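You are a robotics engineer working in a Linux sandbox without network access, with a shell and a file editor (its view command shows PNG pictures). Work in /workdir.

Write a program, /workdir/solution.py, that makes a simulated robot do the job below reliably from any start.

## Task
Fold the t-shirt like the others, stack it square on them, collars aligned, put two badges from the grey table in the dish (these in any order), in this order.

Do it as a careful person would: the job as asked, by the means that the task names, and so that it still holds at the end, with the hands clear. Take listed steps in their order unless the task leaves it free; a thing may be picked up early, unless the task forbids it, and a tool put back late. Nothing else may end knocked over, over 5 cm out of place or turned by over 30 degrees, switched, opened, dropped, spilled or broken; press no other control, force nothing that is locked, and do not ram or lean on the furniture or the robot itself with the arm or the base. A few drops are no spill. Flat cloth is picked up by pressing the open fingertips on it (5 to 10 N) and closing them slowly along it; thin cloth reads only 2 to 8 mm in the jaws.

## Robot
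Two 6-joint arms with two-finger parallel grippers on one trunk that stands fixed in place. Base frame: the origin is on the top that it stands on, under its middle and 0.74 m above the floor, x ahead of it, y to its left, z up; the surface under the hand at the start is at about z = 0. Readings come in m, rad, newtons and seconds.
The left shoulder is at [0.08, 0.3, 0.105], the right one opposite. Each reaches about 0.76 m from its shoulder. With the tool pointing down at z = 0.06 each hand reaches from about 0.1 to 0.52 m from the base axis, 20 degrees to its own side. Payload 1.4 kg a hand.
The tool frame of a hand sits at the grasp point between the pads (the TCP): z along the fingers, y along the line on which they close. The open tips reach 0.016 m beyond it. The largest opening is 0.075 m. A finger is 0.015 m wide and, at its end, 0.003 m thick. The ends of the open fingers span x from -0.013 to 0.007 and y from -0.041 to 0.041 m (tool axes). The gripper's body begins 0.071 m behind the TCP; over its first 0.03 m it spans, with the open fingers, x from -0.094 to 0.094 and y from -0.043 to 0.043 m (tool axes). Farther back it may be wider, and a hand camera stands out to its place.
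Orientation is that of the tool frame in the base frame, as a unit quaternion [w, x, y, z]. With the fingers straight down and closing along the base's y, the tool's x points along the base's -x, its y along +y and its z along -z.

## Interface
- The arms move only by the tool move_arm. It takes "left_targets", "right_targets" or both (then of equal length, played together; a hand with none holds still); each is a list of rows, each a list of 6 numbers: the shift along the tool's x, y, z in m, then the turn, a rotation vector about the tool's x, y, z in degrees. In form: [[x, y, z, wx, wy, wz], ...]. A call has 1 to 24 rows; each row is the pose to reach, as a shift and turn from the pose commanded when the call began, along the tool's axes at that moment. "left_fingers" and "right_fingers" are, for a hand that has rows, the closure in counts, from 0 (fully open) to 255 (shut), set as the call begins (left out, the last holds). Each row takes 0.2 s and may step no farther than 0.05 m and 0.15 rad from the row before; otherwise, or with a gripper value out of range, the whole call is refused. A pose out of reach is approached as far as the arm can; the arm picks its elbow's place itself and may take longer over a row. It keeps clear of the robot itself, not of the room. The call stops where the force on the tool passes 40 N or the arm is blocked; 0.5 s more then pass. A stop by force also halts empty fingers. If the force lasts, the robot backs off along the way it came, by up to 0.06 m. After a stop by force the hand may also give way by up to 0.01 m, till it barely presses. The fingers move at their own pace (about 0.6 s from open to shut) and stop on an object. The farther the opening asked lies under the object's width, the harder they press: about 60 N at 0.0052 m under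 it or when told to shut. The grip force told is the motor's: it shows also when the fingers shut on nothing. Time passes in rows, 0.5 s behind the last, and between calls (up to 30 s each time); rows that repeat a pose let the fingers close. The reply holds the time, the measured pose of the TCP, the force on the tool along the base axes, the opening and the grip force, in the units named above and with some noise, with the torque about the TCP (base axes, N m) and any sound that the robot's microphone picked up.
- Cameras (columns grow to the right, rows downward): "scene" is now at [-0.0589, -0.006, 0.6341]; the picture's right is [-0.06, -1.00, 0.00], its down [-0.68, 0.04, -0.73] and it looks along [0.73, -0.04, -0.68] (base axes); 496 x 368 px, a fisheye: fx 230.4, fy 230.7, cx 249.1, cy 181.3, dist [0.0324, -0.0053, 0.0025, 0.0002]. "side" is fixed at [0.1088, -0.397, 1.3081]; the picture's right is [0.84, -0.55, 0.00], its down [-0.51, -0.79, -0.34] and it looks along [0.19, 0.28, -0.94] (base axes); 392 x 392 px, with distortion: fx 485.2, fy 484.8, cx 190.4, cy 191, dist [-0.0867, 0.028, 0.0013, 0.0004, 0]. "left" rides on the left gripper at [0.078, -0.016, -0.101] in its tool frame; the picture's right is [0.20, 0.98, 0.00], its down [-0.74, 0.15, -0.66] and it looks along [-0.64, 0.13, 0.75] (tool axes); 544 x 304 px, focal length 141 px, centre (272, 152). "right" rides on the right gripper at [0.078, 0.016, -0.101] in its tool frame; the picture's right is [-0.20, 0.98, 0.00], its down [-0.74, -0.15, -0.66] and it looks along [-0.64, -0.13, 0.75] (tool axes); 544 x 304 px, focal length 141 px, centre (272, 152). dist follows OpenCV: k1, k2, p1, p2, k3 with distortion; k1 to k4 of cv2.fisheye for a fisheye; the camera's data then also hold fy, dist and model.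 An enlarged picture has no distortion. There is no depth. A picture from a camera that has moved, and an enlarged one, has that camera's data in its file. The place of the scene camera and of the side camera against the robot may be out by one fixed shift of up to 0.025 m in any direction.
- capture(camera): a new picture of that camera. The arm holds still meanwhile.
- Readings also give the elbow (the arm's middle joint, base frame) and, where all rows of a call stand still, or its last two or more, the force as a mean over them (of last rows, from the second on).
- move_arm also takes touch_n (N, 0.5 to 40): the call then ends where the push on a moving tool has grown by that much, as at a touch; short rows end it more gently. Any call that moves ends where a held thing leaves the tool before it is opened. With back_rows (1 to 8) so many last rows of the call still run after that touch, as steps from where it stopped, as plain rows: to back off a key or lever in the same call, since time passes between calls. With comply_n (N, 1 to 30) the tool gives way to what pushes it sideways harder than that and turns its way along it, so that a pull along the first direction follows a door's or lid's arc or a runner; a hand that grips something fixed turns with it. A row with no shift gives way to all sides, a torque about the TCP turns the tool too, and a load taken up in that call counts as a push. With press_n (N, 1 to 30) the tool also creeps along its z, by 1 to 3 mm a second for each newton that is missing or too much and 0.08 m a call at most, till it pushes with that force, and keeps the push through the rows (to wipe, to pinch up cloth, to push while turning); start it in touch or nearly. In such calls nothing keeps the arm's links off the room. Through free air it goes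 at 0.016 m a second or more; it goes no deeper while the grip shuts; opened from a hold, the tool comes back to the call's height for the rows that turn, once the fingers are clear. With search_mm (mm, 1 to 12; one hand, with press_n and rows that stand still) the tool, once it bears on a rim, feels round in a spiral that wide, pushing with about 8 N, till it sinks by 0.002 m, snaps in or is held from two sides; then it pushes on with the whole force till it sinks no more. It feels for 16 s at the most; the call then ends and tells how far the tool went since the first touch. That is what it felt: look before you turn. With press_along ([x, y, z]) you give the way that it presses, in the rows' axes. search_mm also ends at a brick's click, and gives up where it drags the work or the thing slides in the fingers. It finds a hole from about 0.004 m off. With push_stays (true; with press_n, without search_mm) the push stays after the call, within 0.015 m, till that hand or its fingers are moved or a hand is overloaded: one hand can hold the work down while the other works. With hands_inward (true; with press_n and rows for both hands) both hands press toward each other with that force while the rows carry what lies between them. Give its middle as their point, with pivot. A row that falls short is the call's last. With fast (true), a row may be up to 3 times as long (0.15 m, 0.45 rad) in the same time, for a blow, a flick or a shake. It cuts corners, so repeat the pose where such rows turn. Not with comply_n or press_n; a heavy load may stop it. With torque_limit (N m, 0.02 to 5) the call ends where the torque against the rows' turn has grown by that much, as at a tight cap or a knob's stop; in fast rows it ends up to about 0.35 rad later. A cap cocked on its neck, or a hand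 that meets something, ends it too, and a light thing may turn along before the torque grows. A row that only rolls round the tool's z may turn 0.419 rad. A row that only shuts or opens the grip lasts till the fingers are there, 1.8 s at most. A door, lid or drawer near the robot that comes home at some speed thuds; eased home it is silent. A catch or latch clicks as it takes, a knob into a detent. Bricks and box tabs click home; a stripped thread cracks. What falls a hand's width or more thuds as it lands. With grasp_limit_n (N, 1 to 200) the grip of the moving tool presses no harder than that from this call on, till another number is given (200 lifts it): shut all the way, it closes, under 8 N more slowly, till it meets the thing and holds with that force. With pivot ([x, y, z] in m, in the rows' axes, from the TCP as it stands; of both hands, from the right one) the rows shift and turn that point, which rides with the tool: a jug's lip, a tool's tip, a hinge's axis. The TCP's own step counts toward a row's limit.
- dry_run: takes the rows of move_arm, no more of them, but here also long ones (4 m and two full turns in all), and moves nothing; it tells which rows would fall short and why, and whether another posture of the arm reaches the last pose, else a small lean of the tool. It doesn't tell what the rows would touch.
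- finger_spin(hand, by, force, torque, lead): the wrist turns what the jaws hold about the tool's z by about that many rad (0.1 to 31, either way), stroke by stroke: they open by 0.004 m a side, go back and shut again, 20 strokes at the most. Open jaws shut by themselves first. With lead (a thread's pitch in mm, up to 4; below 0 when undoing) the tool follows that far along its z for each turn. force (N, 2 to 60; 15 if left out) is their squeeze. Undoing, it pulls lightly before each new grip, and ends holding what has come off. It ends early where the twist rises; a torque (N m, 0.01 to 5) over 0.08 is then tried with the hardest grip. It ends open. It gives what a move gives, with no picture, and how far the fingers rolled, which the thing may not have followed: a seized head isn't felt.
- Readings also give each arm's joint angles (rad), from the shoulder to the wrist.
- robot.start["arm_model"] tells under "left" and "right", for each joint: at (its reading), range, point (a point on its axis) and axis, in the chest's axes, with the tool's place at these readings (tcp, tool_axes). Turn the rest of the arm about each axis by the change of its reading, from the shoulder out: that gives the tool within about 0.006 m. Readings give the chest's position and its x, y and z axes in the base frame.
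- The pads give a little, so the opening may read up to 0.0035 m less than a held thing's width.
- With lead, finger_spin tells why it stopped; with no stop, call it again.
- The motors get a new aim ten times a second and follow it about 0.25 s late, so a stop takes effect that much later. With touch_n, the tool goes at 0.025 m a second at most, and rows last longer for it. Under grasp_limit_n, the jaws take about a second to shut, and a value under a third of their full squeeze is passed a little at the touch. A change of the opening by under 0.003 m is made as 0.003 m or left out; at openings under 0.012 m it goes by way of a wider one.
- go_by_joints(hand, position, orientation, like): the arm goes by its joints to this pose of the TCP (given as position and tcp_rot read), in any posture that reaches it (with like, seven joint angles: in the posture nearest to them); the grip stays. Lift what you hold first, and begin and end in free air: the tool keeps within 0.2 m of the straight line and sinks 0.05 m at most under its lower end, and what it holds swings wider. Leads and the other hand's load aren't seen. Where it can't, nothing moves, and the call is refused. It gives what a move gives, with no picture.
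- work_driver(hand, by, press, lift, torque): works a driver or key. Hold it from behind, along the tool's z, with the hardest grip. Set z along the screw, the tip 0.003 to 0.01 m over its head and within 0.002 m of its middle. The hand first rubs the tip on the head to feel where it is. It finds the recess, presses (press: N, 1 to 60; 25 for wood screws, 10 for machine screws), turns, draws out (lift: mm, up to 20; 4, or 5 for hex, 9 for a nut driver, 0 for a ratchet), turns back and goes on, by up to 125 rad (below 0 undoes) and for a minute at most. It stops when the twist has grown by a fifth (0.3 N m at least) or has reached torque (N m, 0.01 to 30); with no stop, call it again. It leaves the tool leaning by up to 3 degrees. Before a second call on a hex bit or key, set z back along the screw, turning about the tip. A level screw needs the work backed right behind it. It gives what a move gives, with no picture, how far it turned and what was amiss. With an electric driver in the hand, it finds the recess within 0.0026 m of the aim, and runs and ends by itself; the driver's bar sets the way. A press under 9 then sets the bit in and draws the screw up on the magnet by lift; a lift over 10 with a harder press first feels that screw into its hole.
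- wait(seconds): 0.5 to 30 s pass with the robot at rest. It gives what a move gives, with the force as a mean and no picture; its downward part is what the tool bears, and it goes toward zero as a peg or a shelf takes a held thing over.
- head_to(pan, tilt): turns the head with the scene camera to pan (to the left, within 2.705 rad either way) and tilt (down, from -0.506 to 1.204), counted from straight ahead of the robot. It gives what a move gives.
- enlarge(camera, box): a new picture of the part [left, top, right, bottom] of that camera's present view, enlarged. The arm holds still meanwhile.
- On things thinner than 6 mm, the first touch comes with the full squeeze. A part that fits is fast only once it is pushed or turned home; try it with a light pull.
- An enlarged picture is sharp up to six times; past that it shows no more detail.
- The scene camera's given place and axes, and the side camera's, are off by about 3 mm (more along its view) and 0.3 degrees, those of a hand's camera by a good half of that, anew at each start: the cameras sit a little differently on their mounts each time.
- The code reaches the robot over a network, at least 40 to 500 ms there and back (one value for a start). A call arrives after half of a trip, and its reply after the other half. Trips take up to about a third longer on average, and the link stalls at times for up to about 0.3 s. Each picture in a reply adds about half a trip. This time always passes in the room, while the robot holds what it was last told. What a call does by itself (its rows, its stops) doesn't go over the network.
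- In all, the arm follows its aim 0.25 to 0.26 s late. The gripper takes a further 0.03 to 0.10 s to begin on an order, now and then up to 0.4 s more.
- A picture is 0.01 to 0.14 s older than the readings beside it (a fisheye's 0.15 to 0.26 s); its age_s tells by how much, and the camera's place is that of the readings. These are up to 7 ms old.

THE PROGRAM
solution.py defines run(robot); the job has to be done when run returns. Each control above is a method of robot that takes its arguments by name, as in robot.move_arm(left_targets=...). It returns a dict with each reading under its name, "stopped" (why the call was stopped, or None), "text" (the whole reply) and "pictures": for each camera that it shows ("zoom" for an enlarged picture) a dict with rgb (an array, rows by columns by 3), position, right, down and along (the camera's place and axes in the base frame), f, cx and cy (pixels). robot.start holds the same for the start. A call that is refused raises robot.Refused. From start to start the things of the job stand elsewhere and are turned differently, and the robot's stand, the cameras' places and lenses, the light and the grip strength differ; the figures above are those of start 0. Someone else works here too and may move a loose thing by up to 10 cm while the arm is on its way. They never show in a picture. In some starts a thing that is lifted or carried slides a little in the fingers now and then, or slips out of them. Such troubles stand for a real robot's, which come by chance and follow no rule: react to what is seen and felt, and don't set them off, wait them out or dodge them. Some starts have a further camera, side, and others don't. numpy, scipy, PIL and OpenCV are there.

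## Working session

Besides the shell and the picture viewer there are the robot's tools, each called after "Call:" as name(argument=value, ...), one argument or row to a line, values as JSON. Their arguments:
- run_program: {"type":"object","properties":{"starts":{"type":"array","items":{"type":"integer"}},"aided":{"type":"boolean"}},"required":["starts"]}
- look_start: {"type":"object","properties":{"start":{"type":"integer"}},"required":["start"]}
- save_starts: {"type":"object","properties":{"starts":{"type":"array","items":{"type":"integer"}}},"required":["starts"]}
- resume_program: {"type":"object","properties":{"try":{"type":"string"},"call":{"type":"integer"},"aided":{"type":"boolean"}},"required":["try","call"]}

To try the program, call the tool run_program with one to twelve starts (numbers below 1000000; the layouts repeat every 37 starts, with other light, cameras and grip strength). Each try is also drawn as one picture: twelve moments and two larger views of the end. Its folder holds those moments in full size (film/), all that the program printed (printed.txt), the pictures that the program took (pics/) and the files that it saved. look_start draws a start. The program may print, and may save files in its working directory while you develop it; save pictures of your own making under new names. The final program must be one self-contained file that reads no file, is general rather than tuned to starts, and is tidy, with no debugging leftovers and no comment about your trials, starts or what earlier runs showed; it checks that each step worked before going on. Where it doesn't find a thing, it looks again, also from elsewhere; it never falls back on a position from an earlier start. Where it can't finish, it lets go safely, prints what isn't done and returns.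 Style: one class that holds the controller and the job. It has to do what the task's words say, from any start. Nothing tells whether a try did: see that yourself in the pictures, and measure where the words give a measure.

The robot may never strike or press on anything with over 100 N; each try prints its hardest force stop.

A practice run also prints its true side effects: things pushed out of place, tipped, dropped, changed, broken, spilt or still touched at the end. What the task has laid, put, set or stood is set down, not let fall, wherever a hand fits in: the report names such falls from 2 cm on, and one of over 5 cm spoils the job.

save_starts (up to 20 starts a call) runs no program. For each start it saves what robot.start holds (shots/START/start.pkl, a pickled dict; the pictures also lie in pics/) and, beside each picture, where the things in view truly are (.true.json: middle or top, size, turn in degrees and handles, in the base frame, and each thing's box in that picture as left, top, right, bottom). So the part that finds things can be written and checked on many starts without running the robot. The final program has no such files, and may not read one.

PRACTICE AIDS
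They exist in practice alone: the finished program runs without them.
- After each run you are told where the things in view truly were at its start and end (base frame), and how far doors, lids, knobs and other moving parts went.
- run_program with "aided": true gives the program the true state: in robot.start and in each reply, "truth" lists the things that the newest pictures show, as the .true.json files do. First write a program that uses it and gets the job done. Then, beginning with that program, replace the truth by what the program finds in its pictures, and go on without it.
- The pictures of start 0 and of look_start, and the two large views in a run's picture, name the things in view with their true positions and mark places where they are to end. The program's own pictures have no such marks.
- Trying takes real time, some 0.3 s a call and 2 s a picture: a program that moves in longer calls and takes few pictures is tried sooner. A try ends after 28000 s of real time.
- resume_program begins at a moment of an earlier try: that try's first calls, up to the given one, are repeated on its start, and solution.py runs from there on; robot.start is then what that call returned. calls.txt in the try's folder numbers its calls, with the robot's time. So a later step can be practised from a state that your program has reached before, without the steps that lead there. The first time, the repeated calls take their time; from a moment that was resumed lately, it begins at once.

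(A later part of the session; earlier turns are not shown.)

View /workdir/v/a.jpg

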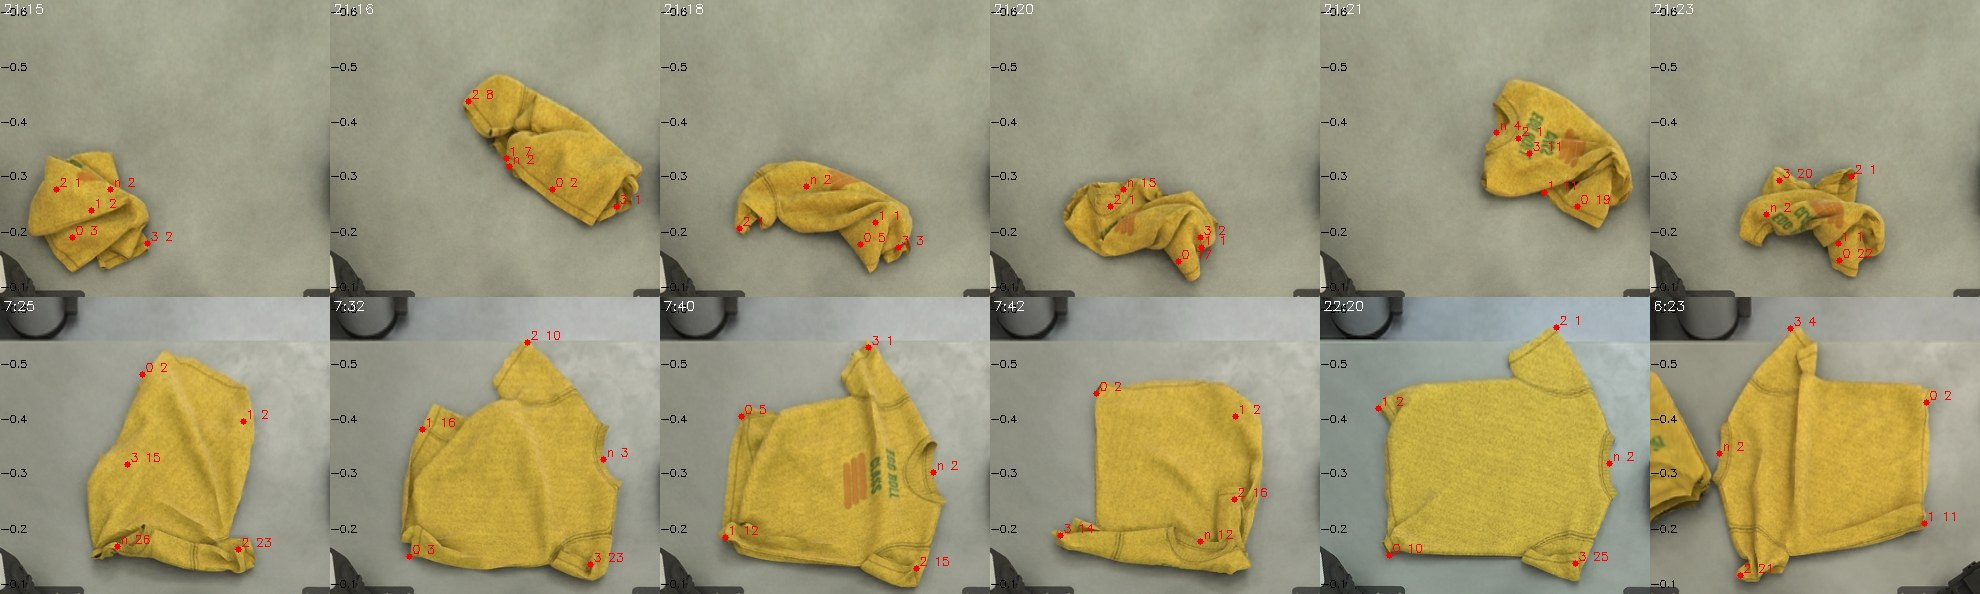

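```bash
cd /workdir; ls; ls src dev; wc -l src/*.py; cat src/build.sh; cat src/a_head.py
```

```text
__pycache__
dev
pics
runs
shots
solution.py
src
start0
v
dev:
cal.py
core.py
e1.py
e10.py
e11.py
e12.py
e13.py
e14.py
e15.py
e16.py
e17.py
e18.py
e19.py
e2.py
e20.py
e21.py
e22.py
e3.py
e4.py
e5.py
e6.py
e7.py
e8.py
e9.py
ed.py
edges.py
fake.py
geo.py
heap.py
hemp.py
lay.py
lib.py
m.py
mont.py
mont2.py
o.py
p1.py
p2.py
p3.py
p4.py
p5.py
pick.py
reach.py
seq.py
summ.py
summ2.py
t2.py
t_badge.py
t_body.py
t_body2.py
t_fit.py
t_flow.py
t_hem.py
t_ik.py
t_lay.py
t_p0.py
t_pile.py
t_plan.py
t_plan2.py
t_plan3.py
t_pr.py
t_r2.py
t_rigid.py
t_tpl.py
t_wall.py
x11.py
x15.py
x9.py

src:
a_head.py
b_motion.py
build.sh
c_vision.py
d_things.py
dev_tail.py
e_pile.py
f_cloth.py
g_unfold.py
h_fold.py
x1.py
x2.py
x3.py
x4.py
x_survey.py
  301 src/a_head.py
  265 src/b_motion.py
  113 src/c_vision.py
  171 src/d_things.py
   32 src/dev_tail.py
  118 src/e_pile.py
   84 src/f_cloth.py
  264 src/g_unfold.py
  193 src/h_fold.py
    8 src/x1.py
   18 src/x2.py
    5 src/x3.py
    3 src/x4.py
   19 src/x_survey.py
 1594 total
#!/bin/bash
# build.sh experiment  -> development solution.py
cd /workdir/src; cat a_head.py b_motion.py $(ls [c-h]_*.py 2>/dev/null) dev_tail.py $1 > /workdir/solution.py; python3 -m py_compile /workdir/solution.py
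"""Fold a t-shirt, stack it on the pile of folded ones and put two badges in the dish.

All planning is done in a frame in which the pile lies on the robot's left; where it lies on
the right, readings, pictures and commands are mirrored on their way in and out.
"""
import contextlib
import itertools

import cv2
import numpy as np
from scipy import ndimage, optimize
from scipy.spatial.transform import Rotation

HANDS = ("left", "right")
OTHER = {"left": "right", "right": "left"}
SIDE = {"left": 1.0, "right": -1.0}
X, Y, Z = np.eye(3)
DOWN = np.diag([-1.0, 1.0, -1.0])

# The arms: joint ranges without the fixed joint, and the fingers' widest opening.
JOINT_LOW = np.array([-2.5, -1.536, 0.035, -1.536, 0.035, -2.059])
JOINT_HIGH = np.array([2.5, 2.059, 3.054, 1.536, 3.107, 2.059])
FULL_OPENING = 0.075
# Balls (x, y, z in the tool's axes, radius) round the half-open fingers, the camera, the gripper and the wrist.
HAND_BULK = np.array([[0, 0.02, 0, 0.015], [0, -0.02, 0, 0.015], [0, 0.022, -0.04, 0.02], [0, -0.022, -0.04, 0.02],
                      [0.078, 0, -0.101, 0.03], [-0.05, 0, -0.09, 0.044], [-0.044, 0, -0.1665, 0.04],
                      [-0.044, 0, -0.24, 0.085]])
ROW_TIME = 0.2

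# Pictures are redrawn as maps of the table on this grid of x (rows) and y (columns).
CELL = 0.002
MAP_X = np.arange(0.70, -0.12, -CELL)
MAP_Y = np.arange(0.85, -0.85, -CELL)
GRID = np.stack(np.meshgrid(MAP_X, MAP_Y, indexing="ij"), -1)
HEAD_TILT = 0.85
PLATE_HOLES = (0.06, 0.229)    # middle of the four bolt holes at the inner end of an arm's foot plate

# Length, width and height of the rigid things.
TABLE_LENGTH = 1.195
PILE = (0.206, 0.173, 0.062)
DISH = (0.13, 0.11, 0.03)
BADGE = (0.054, 0.034, 0.016)

# Where the hands wait (radius, azimuth, height, pitch), to leave other parts of the table in view.
FRONT, ASIDE, ACROSS = (0.28, 0.12, 0.18, 0.2), (0.28, 0.9, 0.18, 0.2), (0.48, -1.0, 0.17, 0.7)
BEHIND = (0.28, 1.5, 0.18, 0.2)
WORK_WIDTH = 0.58               # of the strip of table that unfolding the shirt takes
PILE_MARGIN = 0.011             # by how much the pile's bulk passes the outline that it shows
PACKAGE_HEIGHT = 0.022          # of the folded shirt
TIPS = 0.024                    # height of the TCP when the open fingertips are about to touch

# The flat shirt's outline: from the hem's middle toward the collar, and across.
HALF_SHIRT = np.array([[0, 0.157], [0.235, 0.157], [0.238, 0.19], [0.322, 0.25], [0.42, 0.046]])
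SHIRT = np.r_[HALF_SHIRT, [[0.408, 0]], HALF_SHIRT[::-1] * [1, -1]]
HEM_SPAN = 0.28                 # between the hands when they hold the hem taut
FOLD_LINE = 0.085               # of the side folds, from the shirt's middle
#CONSTANTS


def unit(vector):
    vector = np.asarray(vector, float)
    return vector / max(np.linalg.norm(vector), 1e-9)


def wrap(angle):
    return (angle + np.pi) % (2 * np.pi) - np.pi


def about(axis, angle):
    """Rotation matrix (or matrices) about an axis."""
    return Rotation.from_rotvec(np.multiply.outer(angle, unit(axis))).as_matrix()


def heading(angle):
    return np.array([np.cos(angle), np.sin(angle), 0.0])


def bearing(vector):
    return np.arctan2(vector[1], vector[0])


def at_height(point, z):
    return np.array([point[0], point[1], z], float)


def distance(a, b):
    """Distance between two points, seen from above."""
    return float(np.hypot(a[0] - b[0], a[1] - b[1]))


def compose(pose, step):
    """Poses (x, y, yaw) reached by steps that are told in the poses' own frames."""
    cos, sin = np.cos(pose[..., 2]), np.sin(pose[..., 2])
    return np.stack([pose[..., 0] + cos * step[..., 0] - sin * step[..., 1],
                     pose[..., 1] + sin * step[..., 0] + cos * step[..., 1], pose[..., 2] + step[..., 2]], -1)


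def project(picture, points):
    """Pixel coordinates of points in a pinhole or fisheye picture."""
    rays = np.asarray(points, float) - picture["position"]
    x, y, z = (rays @ picture[axis] for axis in ("right", "down", "along"))
    if picture.get("model") == "fisheye":
        radius = np.maximum(np.hypot(x, y), 1e-9)
        angle = np.arctan2(radius, z)
        scale = angle * np.polyval([*picture["dist"][3::-1], 1.0], angle ** 2) / radius
    else:
        scale = 1 / np.maximum(z, 1e-3)
    return np.stack([x * scale * picture["f"] + picture["cx"],
                     y * scale * picture.get("fy", picture["f"]) + picture["cy"]], -1)


def sample(picture, points):
    """The picture's colours at a grid of points; black where it does not show them."""
    pixels = project(picture, points).astype(np.float32) - 0.5
    return cv2.remap(picture["rgb"], pixels[..., 0], pixels[..., 1], cv2.INTER_LINEAR).astype(np.float32)


def level(z):
    """The map's grid as points at this height."""
    return np.dstack([GRID, np.full(GRID.shape[:2], z)])


def cells(points):
    """Map coordinates (column, row) of points."""
    points = np.asarray(points, float)
    return np.stack([MAP_Y[0] - points[..., 1], MAP_X[0] - points[..., 0]], -1) / CELL


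def filled(points):
    """Map mask of the convex hull of points."""
    mask = np.zeros(GRID.shape[:2], np.uint8)
    cv2.fillConvexPoly(mask, cv2.convexHull(np.round(cells(points)).astype(np.int32)), 1)
    return mask > 0


def disc(radius):
    size = 2 * int(round(radius / CELL)) + 1
    return cv2.getStructuringElement(cv2.MORPH_ELLIPSE, (size, size))


def morph(mask, operation, radius):
    return cv2.morphologyEx(mask.astype(np.uint8), operation, disc(radius)) > 0


def blobs(mask):
    """The connected parts of a mask, largest first."""
    count, labels, stats, _ = cv2.connectedComponentsWithStats(mask.astype(np.uint8))
    return [labels == 1 + k for k in np.argsort(-stats[1:, cv2.CC_STAT_AREA])[:min(count - 1, 12)]]


def rectangle(centre, yaw, length, width):
    """Corners of a level rectangle whose length lies along the yaw."""
    along, across = heading(yaw) * length / 2, heading(yaw + np.pi / 2) * width / 2
    return at_height(centre, 0) + np.array([along + across, along - across, -along - across, across - along])


def colours(picture, points):
    """Masks of cloth, its print, red and blue at a grid of points, judged against the table's grey."""
    rgb = sample(picture, points)
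    plain = (rgb.min(-1) > 0.7 * rgb.max(-1)) & (rgb.min(-1) > 45)
    grey = np.median(rgb[plain], axis=0) if plain.sum() > 100 else np.full(3, 120.0)
    red, green, blue = np.moveaxis((rgb + 4) / (grey + 4), -1, 0)
    cloth = (blue < 0.6 * green) & (green > 0.2)
    hue = green / red / (np.median((green / red)[cloth]) if cloth.any() else 1)
    lit = morph(cloth, cv2.MORPH_ERODE, 0.004) & (red > 0.6 * (np.median(red[cloth]) if cloth.any() else 1))
    return {"cloth": cloth, "print": lit & ((hue < 0.89) | (hue > 1.1)), "stripes": lit & (hue < 0.89),
            "red": (red > 1.22 * green) & (red > 1.22 * blue) & (blue > 0.75 * green) & (red > 0.5),
            "blue": (blue > 1.4 * red) & (blue > 1.15 * green) & (blue > 0.2)}


def united(views):
    return {name: np.any([view[name] for view in views], axis=0) for name in views[0]}


def solid(mask, radius):
    """The mask with its specks taken out and its cracks and holes filled."""
    return morph(ndimage.binary_fill_holes(morph(mask, cv2.MORPH_CLOSE, radius)), cv2.MORPH_OPEN, 0.004)


def signed_depth(mask):
    """How far each cell lies inside the mask; negative outside it."""
    inside = mask.astype(np.uint8)
    return CELL * (cv2.distanceTransform(inside, cv2.DIST_L2, 5) - cv2.distanceTransform(1 - inside, cv2.DIST_L2, 5))


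def area(mask):
    return mask.sum() * CELL ** 2


def seen_on_table(camera, points):
    """Where raised points appear on a map of the table."""
    return camera + (points - camera) * camera[2] / (camera[2] - points[..., 2:])


def box_shadow(camera, pose, size, margin=0.0):
    """Map mask of what a box at (x, y, yaw) covers, seen from the camera."""
    corners = rectangle(pose, pose[2], size[0] + 2 * margin, size[1] + 2 * margin)
    return filled(np.r_[corners, seen_on_table(camera, corners + size[2] * Z)])


def fit_box(mask, camera, size, seeds):
    """The (x, y, yaw) at which a box's outline follows the mask's best, and the share that does."""
    depth = signed_depth(mask)
    shares = np.linspace(0.14, 0.86, 10)[:, None]
    rounding = 0.009 * (size[2] > DISH[2])

    def misfit(pose):
        corners = rectangle(pose, pose[2], *size[:2])
        outline = []
        for start, end in zip(corners, np.roll(corners, -1, 0)):
            middle = (start + end) / 2
            faces_camera = (camera - middle) @ (middle - at_height(pose, 0)) > 0
            edge = start + (end - start) * shares
            outline.append(seen_on_table(camera, edge + (rounding if faces_camera else size[2] - rounding) * Z))
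        return ndimage.map_coordinates(depth, cells(np.concatenate(outline)).T[::-1], order=1, mode="nearest")

    fits = [optimize.least_squares(misfit, seed, loss="cauchy", f_scale=0.005, x_scale=[1, 1, 10], max_nfev=25)
            for seed in seeds]
    best = min(fits, key=lambda fit: fit.cost)
    return best.x, float(np.mean(np.abs(best.fun) < 0.004 + 0.02 * size[0]))


def edge_strength(rgb, ignored):
    """For each row of a strip of the map, how strongly a straight edge runs across most of it."""
    smooth = np.log(cv2.blur(rgb, (9, 3)) + 10)
    steps = np.where(ignored[2:-2, :, None], np.nan, smooth[4:] - smooth[:-4])
    steps[:, 0] = 0
    tint = steps[..., 2] - steps[..., 0]
    return np.pad(np.abs(np.nanmedian(steps.mean(-1), axis=1)) + 3 * np.abs(np.nanmedian(tint, axis=1)), 2)


def seeds_at(camera, spot, size):
    """First guesses at the pose of a box whose middle shows at this spot of the map."""
    middle = camera[:2] + (spot - camera[:2]) * (1 - size[2] / 2 / camera[2])
    return [np.r_[middle, yaw] for yaw in np.arange(4) * np.pi / 4]


def in_frame(pose, points):
    """Points of the table, told in the frame of a pose (x, y, yaw)."""
    return (np.asarray(points)[..., :2] - pose[:2]) @ about(Z, pose[2])[:2, :2]


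def on_table(pose, points):
    """Points that are told in the frame of a pose (x, y, yaw), on the table."""
    return np.asarray(points, float) @ about(Z, -pose[2])[:2, :2] + pose[:2]


def shirt_shape(pose):
    """Map mask of a flat shirt."""
    mask = np.zeros(GRID.shape[:2], np.uint8)
    return cv2.fillPoly(mask, [np.round(cells(on_table(pose, SHIRT))).astype(np.int32)], 1) > 0


def centre_line(mask):
    """Pose (hem's middle, yaw to the collar) of a shirt whose collar lies far, from its collar and its sides."""
    tops = ndimage.gaussian_filter1d(np.where(mask, GRID[..., 0], 0).max(0), 1.5)
    half = round(HALF_SHIRT[-1, 1] / CELL)
    ends = (np.roll(tops, half) + np.roll(tops, -half)) / 2
    column = np.argmax(ends - 0.5 * ndimage.uniform_filter1d(tops, half) - (tops < tops.max() - 0.05))
    collar = np.array([ends[column], MAP_Y[column]])
    points = GRID[mask]
    body = points[np.abs(collar[0] - 0.27 - points[:, 0]) < 0.06]
    yaw = bearing(collar - body.mean(0)) if len(body) else 0.0
    return np.r_[collar - HALF_SHIRT[-1, 0] * heading(yaw)[:2], yaw]


def find_hem(mask, held):
    """Pose (middle, yaw into the cloth) and length of a straight edge like the hem; None if none shows.

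    The edge along which the cloth was just held is passed over.
    """
    hull = cv2.convexHull(np.float32(GRID[mask]))
    least, hem = 0.15, None
    for tolerance in 0.008, 0.014, 0.022:
        corners = cv2.approxPolyDP(hull, tolerance, True)[:, 0].astype(float)
        for start, end in zip(corners, np.roll(corners, -1, 0)):
            length = distance(start, end)
            flaw = 3 * abs(length - 2 * HALF_SHIRT[0, 1])
            pose = np.r_[(start + end) / 2, bearing(end - start) + np.pi / 2]
            if flaw < least and not (held and all(abs(in_frame(pose, spot)[0]) < 0.06 for spot in held)):
                depth, across = np.moveaxis(in_frame(pose, GRID), -1, 0)
                beyond = np.abs(across) - length / 2
                flaw += np.mean(~mask[(depth > 0.008) & (depth < 0.025) & (beyond < -0.02)])
                flaw += 2 * np.mean(~mask[(depth > 0.02) & (depth < 0.14) & (beyond < -0.025)])
                flaw += np.mean(mask[(depth > 0) & (depth < 0.12) & (beyond > 0.02) & (beyond < 0.06)])
                if flaw < least:
                    least, hem = flaw, (pose, length)
    return hem


def corner_near(points, spot, outward, radius=0.08):
    """Of the points round a spot, or else of the nearest, the one that lies farthest in a direction."""
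    away = np.linalg.norm(points - spot[:2], axis=1)
    near = points[away < max(radius, away.min() + 0.02)]
    return near[np.argmax(near @ outward[:2])]


def hold_at(points, corner):
    """Where to pinch a corner of cloth: (x, y, direction in which the fingers close)."""
    spot = points[np.linalg.norm(points - corner, axis=1) < 0.036].mean(0)
    return np.r_[spot, bearing(corner - spot) + np.pi / 2]
```

```bash
cd /workdir; cat src/b_motion.py
```

```text
class ShirtJob:
    """Controller and job. A step that fails raises RuntimeError, and is then tried afresh."""

    def __init__(self, robot):
        self.robot = robot
        self.state = dict(robot.start)
        self.mirror = 1
        self.camera_shift = np.zeros(3)
        self.overview = None
        self.table_far = self.table_left = self.table_right = None
        self.middle = 0.0           # y of the line along which the shirt is laid out
        self.pile = None            # (x, y, yaw) of the pile as last seen
        self.pile_home = None       # where the pile lay before it was moved
        self.dish_home = None       # where the dish stood before it was moved
        self.dish_yaw = 0.0         # followed from look to look, as the dish's two ends are alike
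        self.cloth_middle = None    # of the shirt as last seen
        self.stacked = False

    # ---------------------------------------------------------------- readings and kinematics

    def call(self, control, **arguments):
        try:
            reply = getattr(self.robot, control)(**arguments)
        except self.robot.Refused as refusal:
            raise RuntimeError(f"{control} was refused: {refusal}") from refusal
        self.state.update(reply)
        return reply

    def real(self, hand):
        return hand if self.mirror > 0 else OTHER[hand]

    def flip(self):
        return np.diag([1.0, self.mirror, 1.0])

    def position(self, hand):
        return self.flip() @ self.state[self.real(hand) + "_position"]

    def rotation(self, hand):
        w, x, y, z = self.state[self.real(hand) + "_tcp_rot"]
        return self.flip() @ Rotation.from_quat([x, y, z, w]).as_matrix() @ self.flip()

    def pose(self, hand):
        return self.position(hand), self.rotation(hand)

    def gap(self, hand):
        return self.state[self.real(hand) + "_finger_gap"]

    @staticmethod
    def base(hand):
        return np.array([0.06, 0.3 * SIDE[hand], 0.0])

    def azimuth(self, hand, point):
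        return bearing(point - self.base(hand))

    def polar(self, hand, radius, azimuth, z):
        return self.base(hand) + radius * heading(azimuth) + z * Z

    def joints(self, hand, point, rotation):
        """Joint angles for tool poses, and how far they stay from the arm's limits."""
        wrist = point - rotation @ [0.044, 0.0, 0.1665] - self.base(hand)
        radius = np.hypot(wrist[..., 0], wrist[..., 1])
        azimuth = np.arctan2(wrist[..., 1], wrist[..., 0])
        local = about(Z, -azimuth) @ rotation
        pitch = np.arctan2(local[..., 0, 2], -local[..., 2, 2])
        out = radius - 0.02 - 0.0738 * np.sin(pitch)
        up = wrist[..., 2] - 0.105 + 0.0738 * np.cos(pitch)
        upper, fore = 0.264, 0.2523
        cosine = (out ** 2 + up ** 2 - upper ** 2 - fore ** 2) / (2 * upper * fore)
        bend = np.arccos(np.clip(cosine, -1, 1))
        shoulder = np.arctan2(out, up) - np.arctan2(fore * np.sin(bend), upper + fore * np.cos(bend))
        elbow = bend + 0.2403
        axis = local[..., 0, :] * np.cos(pitch)[..., None] + local[..., 2, :] * np.sin(pitch)[..., None]
        angles = np.stack([azimuth, shoulder, elbow, np.pi - pitch - shoulder - elbow,
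                           np.pi / 2 + np.arcsin(np.clip(local[..., 1, 2], -1, 1)),
                           np.arctan2(axis[..., 1], -axis[..., 0])], -1)
        margin = np.minimum(angles - JOINT_LOW, JOINT_HIGH - angles).min(-1)
        margin = np.minimum(margin, np.where(cosine < 1, bend - 0.3, -cosine))
        return angles, np.minimum(margin, 5 * (radius - 0.05))

    def wrist_radius(self, hand, point, rotation):
        return distance(point - rotation @ [0.044, 0.0, 0.1665], self.base(hand))

    def wall_gap(self, hand, point, rotation):
        """How far the hand, its camera and the elbow stay from a wall behind the table's left end."""
        if hand == "right" or self.table_left is None:
            return 1.0
        azimuth, shoulder = self.joints(hand, point, rotation)[0][:2]
        elbow = self.polar(hand, 0.02 + 0.264 * np.sin(shoulder), azimuth, 0)
        parts = (point + HAND_BULK[:, :3] @ rotation.T)[:, 1] + HAND_BULK[:, 3]
        return self.table_left + 0.008 - max(parts.max(), elbow[1] + 0.06)

    def touches_pile(self, point, rotation):
        balls = point + HAND_BULK[:, :3] @ rotation.T
        beside = np.abs(in_frame(self.pile, balls)) - np.divide(PILE[:2], 2) - PILE_MARGIN
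        return np.any(np.linalg.norm(np.maximum(np.c_[beside, balls[:, 2] - PILE[2]], 0), axis=1) < HAND_BULK[:, 3])

    def reachable(self, hand, point, rotation):
        """The pose, tilted in the arm's plane by as little as brings it within reach."""
        point = np.array(point, float)
        tilts = np.arange(-0.8, 2.0, 0.02)
        choices = about(heading(self.azimuth(hand, point) - np.pi / 2), tilts) @ rotation
        margin = self.joints(hand, point, choices)[1]
        return point, choices[np.argmin(np.where(margin > 0.06, np.abs(tilts), 10 - margin))]

    def aimed(self, hand, point, pitch=0.0, lean=0.0, roll=0.0):
        """A pose told by the tool's angles against the arm's plane."""
        point = np.array(point, float)
        wrist = Rotation.from_euler("YXZ", [-pitch, lean, roll]).as_matrix()
        return self.reachable(hand, point, about(Z, self.azimuth(hand, point)) @ wrist @ DOWN)

    def wrist_angles(self, hand, point, rotation):
        local = about(Z, -self.azimuth(hand, point)) @ rotation @ DOWN
        return Rotation.from_matrix(local).as_euler("YXZ") * [-1, 1, 1]

    def gripping(self, hand, point, closing, along=-Z, camera=None):
        """A pose told by the fingers' direction and the line on which they close."""
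        point, along = np.array(point, float), unit(along)
        closing = unit(closing - along * (closing @ along))
        choices = [np.c_[np.cross(way, along), way, along] for way in (closing, -closing)]
        if camera is None:
            camera = self.base(hand) - at_height(point, 0)
        return self.reachable(hand, point, max(choices, key=lambda rotation: rotation[:, 0] @ camera))

    # ---------------------------------------------------------------- motion

    def rows(self, paths, speed):
        """Paths of poses, one for each moving hand, cut into rows that are played together."""
        most_turn = 0.28 if speed > 0.24 else 0.135
        rows = {hand: [self.pose(hand)] for hand in paths}

        def turn(start, end):
            return Rotation.from_matrix(end[1] @ start[1].T).as_rotvec()

        def between(start, end, share):
            rotation = Rotation.from_rotvec(turn(start, end) * share).as_matrix() @ start[1]
            return start[0] + (end[0] - start[0]) * share, rotation

        def shares(starts, ends):
            count = max(max(np.linalg.norm(ends[hand][0] - starts[hand][0]) / (speed * ROW_TIME),
                            np.linalg.norm(turn(starts[hand], ends[hand])) / most_turn) for hand in paths)
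            count = max(1, int(np.ceil(count - 0.03)))
            return np.arange(1, count + 1) / count

        for goals in zip(*paths.values()):
            starts = {hand: rows[hand][-1] for hand in paths}
            goals = {hand: self.reachable(hand, *goal) for hand, goal in zip(paths, goals)}
            for share in shares(starts, goals):
                last = {hand: rows[hand][-1] for hand in paths}
                step = {hand: self.reachable(hand, *between(starts[hand], goals[hand], share)) for hand in paths}
                for part in shares(last, step):
                    for hand in paths:
                        rows[hand].append(between(last[hand], step[hand], part))
        return {hand: poses[1:] for hand, poses in rows.items()}

    def targets(self, start, poses):
        """Poses as the shifts and turns that the robot takes, counted from a starting pose."""
        origin, axes = start
        signs = np.array([1, self.mirror, 1, self.mirror, 1, self.mirror])
        return [(signs * np.r_[axes.T @ (point - origin),
                               Rotation.from_matrix(axes.T @ rotation).as_rotvec(degrees=True)]).tolist()
                for point, rotation in poses]

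    def fingers(self, hands, opening):
        if opening is None:
            return {}
        return {self.real(hand) + "_fingers": int(255 * (1 - opening / FULL_OPENING)) for hand in hands}

    def move(self, paths, speed=0.2, opening=None, **options):
        """Play the paths and check that the hands got there."""
        rows = self.rows(paths, speed)
        for hand in paths:
            if min(self.wall_gap(hand, *pose) for pose in rows[hand]) < min(self.wall_gap(hand, *self.pose(hand)), 0) - 0.005:
                raise RuntimeError("the arm would come too near the wall")
        starts = {hand: self.pose(hand) for hand in paths}
        options.update(self.fingers(paths, opening), fast=speed > 0.24)
        for first in range(0, len(rows[next(iter(paths))]), 24):
            for hand in paths:
                batch = rows[hand][first:first + 24]
                options[self.real(hand) + "_targets"] = self.targets(starts[hand], batch)
                starts[hand] = batch[-1]
            stopped = self.call("move_arm", **options)["stopped"]
            if stopped:
                self.note('stop', *[self.info(hand) for hand in paths])
                raise RuntimeError(f"the arm stopped: {stopped}")
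            if any(np.linalg.norm(self.position(hand) - starts[hand][0]) > 0.03 for hand in paths):
                self.note('short', *[self.info(hand) for hand in paths], [l for l in self.state['text'].split(chr(10)) if 'short' in l])
                raise RuntimeError("the arm fell short")

    def stay(self, hands, count, opening=None, **options):
        """Rows that stand still, for the fingers to move or the tool to press."""
        options.update({self.real(hand) + "_targets": [[0.0] * 6] * count for hand in hands})
        return self.call("move_arm", **options, **self.fingers(hands, opening))

    def feasible(self, paths):
        """Whether the arms can follow these paths within their limits, off the wall and well clear of each other."""
        inward = 0.006 * (len(paths) - 1) * Y
        return (all(self.joints(hand, *pose)[1] > 0.03 and self.wall_gap(hand, *pose) > 0
                    for hand in paths for pose in paths[hand])
                and self.clear({hand: [(point - SIDE[hand] * inward, rotation) for point, rotation in path]
                                for hand, path in paths.items()}))

    def clear(self, paths):
        """Whether the arms can follow these paths without meeting the robot itself."""
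        rows = {self.real(hand) + "_targets": self.targets(self.pose(hand), paths[hand]) for hand in paths}
        return "fall short" not in self.call("dry_run", **rows)["text"]

    def route(self, hand, goal, start=None, height=0.13):
        """A way to a pose: up to a safe height, round the arm's base, and down."""
        start = start or self.pose(hand)
        ends = [np.r_[distance(point, self.base(hand)), self.azimuth(hand, point), max(point[2], height),
                      self.wrist_angles(hand, point, rotation)] for point, rotation in (start, goal)]
        path = [self.reachable(hand, at_height(start[0], ends[0][2]), start[1])]
        for share in (0.25, 0.5, 0.75):
            radius, azimuth, z, *angles = ends[0] + (ends[1] - ends[0]) * share
            path.append(self.aimed(hand, self.polar(hand, max(radius, 0.24), azimuth, z), *angles))
        return path + [self.reachable(hand, at_height(goal[0], ends[1][2]), goal[1]), goal]

    def travel(self, goals, speed=0.4, opening=None, height=0.13):
        """Take the hands to their goals: together, or one by one where they would meet."""
        paths = {hand: self.route(hand, goal, height=height) for hand, goal in goals.items()}
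        if len(paths) == 1 or self.clear(paths):
            self.move(paths, speed, opening)
        else:
            for hand in sorted(paths, key=lambda hand: not self.clear({hand: paths[hand]})):
                self.move({hand: paths[hand]}, speed, opening)

    def shifted(self, hand, shift, pose=None):
        point, rotation = pose or self.pose(hand)
        return self.reachable(hand, point + shift, rotation)

    def waiting(self, hand, stance):
        radius, azimuth, z, pitch = stance
        return self.aimed(hand, self.polar(hand, radius, azimuth * SIDE[hand], z), pitch)

    def park(self, left=FRONT, right=ASIDE):
        """Both hands to their waiting places."""
        goals = {hand: self.waiting(hand, stance) for hand, stance in zip(HANDS, (left, right))}
        goals = {hand: goal for hand, goal in goals.items() if np.linalg.norm(self.position(hand) - goal[0]) > 0.03}
        if goals:
            self.travel(goals)

    # ---------------------------------------------------------------- pictures

    def placed(self, picture, shift):
        """The picture with its camera corrected and mirrored into the planning frame."""
        axes = {axis: self.flip() @ picture[axis] for axis in ("right", "down", "along")}
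        return {**picture, **axes, "position": self.flip() @ (picture["position"] + shift)}

    def scene(self):
        """The head camera's whole view."""
        self.overview = self.call("capture", camera="scene")["pictures"]["scene"]
        return self.placed(self.overview, self.camera_shift)

    def close_up(self, points):
        """An enlarged picture of the part of the head camera's view that holds these points."""
        pixels = project(self.placed(self.overview, self.camera_shift), points)
        size = np.array(self.overview["rgb"].shape[1::-1])
        box = np.r_[np.clip(pixels.min(0), 0, size - 8), np.clip(pixels.max(0), 8, size)]
        reply = self.call("enlarge", camera="scene", box=[int(edge) for edge in box])
        return self.placed(reply["pictures"]["zoom"], self.camera_shift)

    def hand_view(self, hand):
        name = self.real(hand)
        return self.placed(self.call("capture", camera=name)["pictures"][name], 0.0)
```

```bash
cd /workdir; cat src/c_vision.py src/d_things.py
```

```text
    def calibrate(self):
        """Find the head camera's shift from the bolt holes in the arms' foot plates."""
        pictures, pixels, places = [], [], []
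        for side in (1, -1):
            place = np.array([PLATE_HOLES[0], side * PLATE_HOLES[1], 0.0])
            picture = self.close_up(rectangle(place, 0, 0.14, 0.14))
            grey = cv2.GaussianBlur(cv2.cvtColor(picture["rgb"], cv2.COLOR_RGB2GRAY), (0, 0), 1.5)
            bright = grey > np.mean(np.percentile(grey, [15, 60]))
            _, _, stats, centres = cv2.connectedComponentsWithStats(bright.astype(np.uint8))
            holes = [centre for (_, _, width, height, area), centre in zip(stats, centres)
                     if 40 < area < 500 and area > 0.6 * width * height and 0.6 < width / height < 1.6]
            if len(holes) == 4:
                pictures.append(picture)
                pixels.append(np.mean(holes, axis=0) + 0.5)
                places.append(place)

        def misfit(shift):
            errors = [project(picture, place - shift) - pixel for picture, pixel, place in zip(pictures, pixels, places)]
            return np.concatenate([*errors, 100 * shift])

        self.camera_shift = self.camera_shift + optimize.least_squares(misfit, np.zeros(3)).x

    def find_table(self, pictures):
        """The table's far edge and its two ends, from pictures in which the arms hide different parts."""
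        maps = [sample(picture, level(0)) for picture in pictures]
        masks = colours(pictures[0], level(0))
        ignored = morph(masks["cloth"] | masks["blue"], cv2.MORPH_DILATE, 0.02)
        rows, span = np.nonzero(MAP_X > 0.44)[0][::-1], np.abs(MAP_Y) < 0.35
        strength = edge_strength(maps[0][rows][:, span], ignored[rows][:, span])
        first = np.argmax(strength > min(0.07, 0.6 * strength.max()))
        self.table_far = MAP_X[rows[first + np.argmax(strength[first:first + 8])]]
        span = (MAP_X > -0.04) & (MAP_X < self.table_far)
        strength = np.mean([edge_strength(rgb[span].swapaxes(0, 1), ignored[span].T) for rgb in maps], axis=0)
        strength = np.sqrt(strength * (np.abs(MAP_Y) > 0.32))
        apart = int(TABLE_LENGTH / CELL)
        near = ndimage.maximum_filter1d(strength, 15)
        left = np.argmax(near[:-apart] + near[apart:] + 0.3 * (strength[:-apart] + strength[apart:]))
        self.table_left, self.table_right = MAP_Y[left], MAP_Y[left + apart]

    def find_pile(self, masks, camera, near=None):
        """The pile's (x, y, yaw), with the yaw pointing from the collar to the fold."""
        cloth = solid(masks["cloth"], 0.004) & (GRID[..., 0] < self.table_far + 0.08)
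        depth = cv2.distanceTransform(cloth.astype(np.uint8), cv2.DIST_L2, 5) * CELL
        if near is not None:
            depth[np.linalg.norm(GRID - near[:2], axis=-1) > 0.15] = 0
        seeds = []
        while depth.max() > 0.05 and len(seeds) < 16:
            peak = GRID[np.unravel_index(np.argmax(depth), depth.shape)]
            seeds += seeds_at(camera, peak, PILE)
            depth[np.linalg.norm(GRID - peak, axis=-1) < 0.1] = 0
        if not seeds:
            raise RuntimeError("the pile was not found")
        pose = fit_box(cloth, camera, PILE, seeds)[0]
        top = seen_on_table(camera, rectangle(pose, pose[2], 0.9 * PILE[0], 0.9 * PILE[1]) + PILE[2] * Z)
        marks = masks["print"] & filled(top)
        towards_fold = GRID[marks].mean(0) - top.mean(0)[:2] if marks.any() else np.zeros(2)
        fits = [fit_box(cloth, camera, PILE, [pose + [0, 0, quarter * np.pi / 2]]) for quarter in range(4)]
        return max(fits, key=lambda fit: fit[1] + 10 * towards_fold @ heading(fit[0][2])[:2])

    def find_boxes(self, mask, camera, size):
        """Poses of the things of this size and colour on the table, the clearest first."""
        far, right, _ = seen_on_table(camera, np.array([self.table_far - 0.008, self.table_right + 0.008, size[2]]))
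        within = (GRID[..., 0] < far) & (GRID[..., 1] < 0.25) & (GRID[..., 1] > right)
        found = []
        for blob in blobs(morph(mask & within, cv2.MORPH_CLOSE, 0.06 * size[0] + 0.002)):
            blob = filled(GRID[blob])
            if 0.5 < blob.sum() * CELL ** 2 / (size[0] * size[1]) < 3.5:
                found.append(fit_box(blob, camera, size, seeds_at(camera, GRID[blob].mean(0), size)))
        return [pose for pose, quality in sorted(found, key=lambda fit: -fit[1]) if quality > 0.6
                and pose[0] < self.table_far and pose[1] > self.table_right]

    def survey(self):
        """Calibrate, find the table and the pile, and choose the planning frame."""
        self.call("head_to", pan=0.0, tilt=HEAD_TILT)
        self.mirror = 1
        self.park(FRONT, FRONT)
        self.scene()
        self.calibrate()
        pictures = [self.keep('survey', self.scene())]
        for stance in ((ACROSS, FRONT), (FRONT, ACROSS)):
            self.park(*stance)
            pictures.append(self.keep('survey', self.scene()))
        self.find_table(pictures)
        masks = united([colours(picture, level(0)) for picture in pictures])
        pile, quality = self.find_pile(masks, pictures[0]["position"])
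        self.note('survey', self.camera_shift, self.table_far, self.table_left, self.table_right, pile, quality)
        if pile[1] < 0:
            self.mirror = -self.mirror
            self.table_left, self.table_right = -self.table_right, -self.table_left
        self.pile = pile * [1, self.mirror, self.mirror]
        self.middle = max(float(np.clip(self.pile[1] - 0.38, -0.05, -0.02)), self.table_right + 0.41)
        self.look_at_pile(anew=True)

    def look_at_pile(self, anew=False):
        """Measure the pile near where it is thought to be."""
        views = []
        for left in [BEHIND if self.pile[1] > 0.38 else FRONT] + [ACROSS] * int(self.pile[1] > 0.33):
            self.park(left if left != BEHIND or self.table_left > 0.67 else FRONT)
            picture = self.keep('pile', self.close_up(rectangle(self.pile, 0, 0.42, 0.42) + 0.04 * Z))
            views.append(colours(picture, level(0)))
        masks, camera = united(views), picture["position"]
        if anew:
            pose, quality = self.find_pile(masks, camera, self.pile)
        else:
            size = (*PILE[:2], PILE[2] + PACKAGE_HEIGHT * self.stacked)
            shifts = [np.r_[reach * heading(angle)[:2], 0] for reach in (0.03, 0.08) for angle in np.arange(5) * 1.26]
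            pose, quality = fit_box(solid(masks["cloth"], 0.004), camera, size, [self.pile + shift for shift in shifts])
        self.note('pile seen', pose, quality, self.slabs())
        if quality < 0.3:
            raise RuntimeError("the pile was not seen clearly")
        self.pile = np.array([*pose[:2], wrap(pose[2])])
        return self.pile

    # ---------------------------------------------------------------- the dish and the badges

    def look_at_things(self):
        """Poses of the dish and of the badges on the table, and how many badges lie in the dish."""
        red = blue = np.zeros(GRID.shape[:2], bool)
        region = rectangle([0.29, self.table_right / 2 + 0.11], 0, 0.66, 0.26 - self.table_right)
        for right in (ASIDE, FRONT, ACROSS, BEHIND):
            self.park(FRONT, right)
            picture = self.keep('things', self.close_up(region))
            masks, camera = colours(picture, level(0)), picture["position"]
            red, blue = red | masks["red"], blue | masks["blue"]
            dishes = self.find_boxes(blue, camera, DISH)
            if dishes:
                self.dish_yaw = dishes[0][2] = self.dish_yaw + wrap(2 * (dishes[0][2] - self.dish_yaw)) / 2
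                within = box_shadow(camera, dishes[0], DISH, -0.006)
                badges = self.find_boxes(red & ~within, camera, BADGE)
                marked = morph(red & within, cv2.MORPH_CLOSE, 0.012).sum() * CELL ** 2 / (BADGE[0] * BADGE[1])
                placed = int(marked > 0.4) + int(marked > 1.45)
                self.note('things', dishes[0], [b.round(3).tolist() for b in badges], marked, self.things())
                if len(badges) + placed >= 2:
                    return dishes[0], [self.look_at_badge(badge) for badge in badges], placed
        raise RuntimeError("the dish and the two badges were not all found")

    def look_at_badge(self, badge):
        """The badge's pose from a closer picture, if that shows it."""
        picture = self.close_up(rectangle(badge, 0, 0.2, 0.2))
        found = self.find_boxes(colours(picture, level(0))["red"], picture["position"], BADGE)
        return next((pose for pose in found if distance(pose, badge) < 0.015), badge)

    def plan_carry(self, thing, goals, holds):
        """The right hand's poses to take a thing and to set it down at one of the goals.

        A hold is (x, y, closing direction, cost) in the thing's own frame.
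        """
        choices = []
        for goal, hold, turn, tilt in itertools.product(goals, holds, (0, np.pi), np.arange(-5, 6) * 0.125):
            poses = []
            for place in thing, goal:
                x, y, closing = compose(place, np.array(hold[:3]))
                poses.append((np.array([x, y, TIPS]), about(Z, closing + turn - np.pi / 2) @ about(Y, tilt) @ DOWN))
            (first, first_margin), (last, last_margin) = (self.joints("right", *pose) for pose in poses)
            raised = min(self.joints("right", point + 0.04 * Z, rotation)[1] for point, rotation in poses)
            near = min(self.wrist_radius("right", *pose) for pose in poses)
            twist = wrap(goal[2] - thing[2]) - (last[0] - first[0]) - (first[5] - last[5])
            if min(first_margin, last_margin, raised) > 0.08 and near > 0.165 and abs(twist) < 2:
                choices.append((hold[3] + abs(tilt) + 0.05 * (abs(first[5]) + abs(last[5])), poses))
        for _, (take, put) in sorted(choices, key=lambda choice: choice[0])[:12]:
            if self.feasible({"right": self.route("right", take) + self.low_way(take, put, 0.04) + [put]}):
                return take, put
        raise RuntimeError("the hand cannot reach the thing and its place")

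    def low_way(self, take, put, lift):
        """Poses round the right arm's base that keep a carried thing level, a little above the table."""
        ends = [np.r_[distance(point, self.base("right")), self.azimuth("right", point), point[2] + lift]
                for point, _ in (take, put)]
        rolls = [self.joints("right", *pose)[0] @ [1, 0, 0, 0, 0, -1] for pose in (take, put)]
        turn = Rotation.from_matrix(put[1] @ take[1].T).as_rotvec()[2]
        turn += 2 * np.pi * np.round((rolls[1] - rolls[0] - turn) / (2 * np.pi))
        return [(self.polar("right", *ends[0] + (ends[1] - ends[0]) * share), about(Z, turn * share) @ take[1])
                for share in np.linspace(0, 1, 5)]

    def lower(self, pose):
        """Bring the right hand down to a pose, stopping at a touch; whether it got there."""
        for rise, options in (0.03, {"speed": 0.15}), *[(0.0, {"speed": 0.04, "touch_n": 14})] * 2:
            try:
                self.move({"right": [self.shifted("right", rise * Z, pose)]}, **options)
            except RuntimeError:
                self.note('touched', self.info('right'))
            if self.position("right")[2] < pose[0][2] + 0.008:
                return True
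        return False

    def carry(self, take, put, widths, floor=0.0):
        """Take a thing whose width lies between these two, and set it down; whether all went well."""
        dish = widths[0] < 0.01
        rise = 0.006 * dish - 0.003 * (not dish)
        self.travel({"right": self.shifted("right", 0.05 * Z, take)}, opening=0.04 if dish else FULL_OPENING, height=0.1)
        done = self.lower(self.shifted("right", rise * Z, take))
        if done:
            self.stay(["right"], 1, opening=0.0)
            self.note('took', self.info('right'))
            done = widths[0] < self.gap("right") < widths[1]
        if done:
            rise = self.position("right")[2] - TIPS
            try:
                self.move({"right": self.low_way(take, put, rise + (0.028 if dish else 0.04))}, speed=0.15)
                self.keep('carried', self.close_up(rectangle(put[0], 0, 0.3, 0.3)))
            except RuntimeError as error:
                self.note(error)
                done = False
            done = done and self.gap("right") > widths[0]
            self.lower(self.shifted("right", (rise + floor) * Z, put) if done else
                       self.reachable("right", at_height(self.position("right"), TIPS + rise), self.rotation("right")))
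            self.note('put', self.info('right'))
        self.stay(["right"], 1, opening=min(self.gap("right") + (0.025 if dish else 0.01), FULL_OPENING))
        self.move({"right": [self.shifted("right", 0.07 * Z)]}, speed=0.15)
        return done

    def carry_dish(self, dish, goal):
        holds = [(*(DISH[side % 2] / 2 - 0.005) * heading(side * np.pi / 2)[:2], side * np.pi / 2, 0.15 * (1 - side % 2))
                 for side in range(4)]
        if self.carry(*self.plan_carry(dish, [goal], holds), (0.0003, 0.015)):
            self.dish_yaw = goal[2]

    def carry_badge(self, badge, goals, floor=0.0):
        holds = [(0, 0, np.pi / 2, 0.0), (0, 0, 0.0, 0.6)]
        return self.carry(*self.plan_carry(badge, goals, holds), (0.025, 0.066), floor)

    def free_place(self, thing, size, others):
        """The nearest spot beside the work area where a thing is clear of the others' (place, radius)."""
        spots = GRID[::3, ::3].reshape(-1, 2)
        x, y = spots.T
        radius = np.linalg.norm(spots - self.base("right")[:2], axis=1)
        free = (radius > 0.21) & (radius < 0.45) & (x > 0.0) & (x < self.table_far - 0.05)
        free &= y > self.table_right + 0.035 + 0.05 * size[0]
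        for place, reach in others:
            free &= np.linalg.norm(spots - place[:2], axis=1) > reach + size[0] / 2
        intrusion = np.maximum(y + size[0] / 2 + 0.01 - (self.middle - WORK_WIDTH / 2), 0)
        return spots[np.argmin(np.where(free, np.linalg.norm(spots - thing[:2], axis=1) + 10 * intrusion, np.inf))]

    def in_the_way(self, thing, size):
        corners = rectangle(thing, thing[2], *size[:2])
        return corners[:, 1].max() > self.middle - WORK_WIDTH / 2 + 0.02 and corners[:, 0].max() > 0.11

    def clear_table(self):
        """Set the badges and the dish aside where they are in the shirt's way."""
        for _ in range(9):
            dish, badges, _ = self.look_at_things()
            crowded = self.in_the_way(dish, DISH)
            berth = self.free_place(np.array([0.2, dish[1]]), DISH, []) if crowded else dish
            movers = [badge for badge in badges
                      if self.in_the_way(badge, BADGE) or crowded and distance(badge, berth) < 0.11]
            if movers:
                others = [(badge, 0.065) for badge in badges if badge is not movers[0]]
                spot = self.free_place(movers[0], BADGE, others + [(dish, 0.09), (berth, 0.09)])
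                self.carry_badge(movers[0], [np.r_[spot, yaw] for yaw in (0, np.pi)])
            elif crowded:
                if self.dish_home is None:
                    self.dish_home = dish
                self.carry_dish(dish, np.r_[berth, dish[2] - wrap(4 * dish[2]) / 4])
            else:
                return
        raise RuntimeError("the table could not be cleared")

    def return_dish(self):
        """Put the dish back where it stood."""
        for _ in range(6):
            dish, badges, _ = self.look_at_things()
            home = self.dish_home
            if home is None or distance(dish, home) < 0.02 and abs(wrap(dish[2] - home[2])) < 0.2:
                self.dish_home = None
                return
            blocking = [badge for badge in badges if distance(badge, home) < 0.1]
            if blocking:
                others = [(badge, 0.065) for badge in badges if badge is not blocking[0]]
                spot = self.free_place(blocking[0], BADGE, others + [(dish, 0.09), (home, 0.09)])
                self.carry_badge(blocking[0], [np.r_[spot, yaw] for yaw in (0, np.pi)])
            else:
                self.carry_dish(dish, home)
        raise RuntimeError("the dish did not get back to its place")

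    def put_badges(self):
        """Set the badges in the dish, side by side."""
        for _ in range(8):
            dish, badges, placed = self.look_at_things()
            if not badges:
                return
            spot = dish[:2] + (-0.024 if placed else 0.024) * heading(dish[2])[:2]
            self.carry_badge(badges[0], [np.r_[spot, dish[2] + yaw] for yaw in (np.pi / 2, -np.pi / 2)], floor=0.006)
        raise RuntimeError("the badges did not get into the dish")
```

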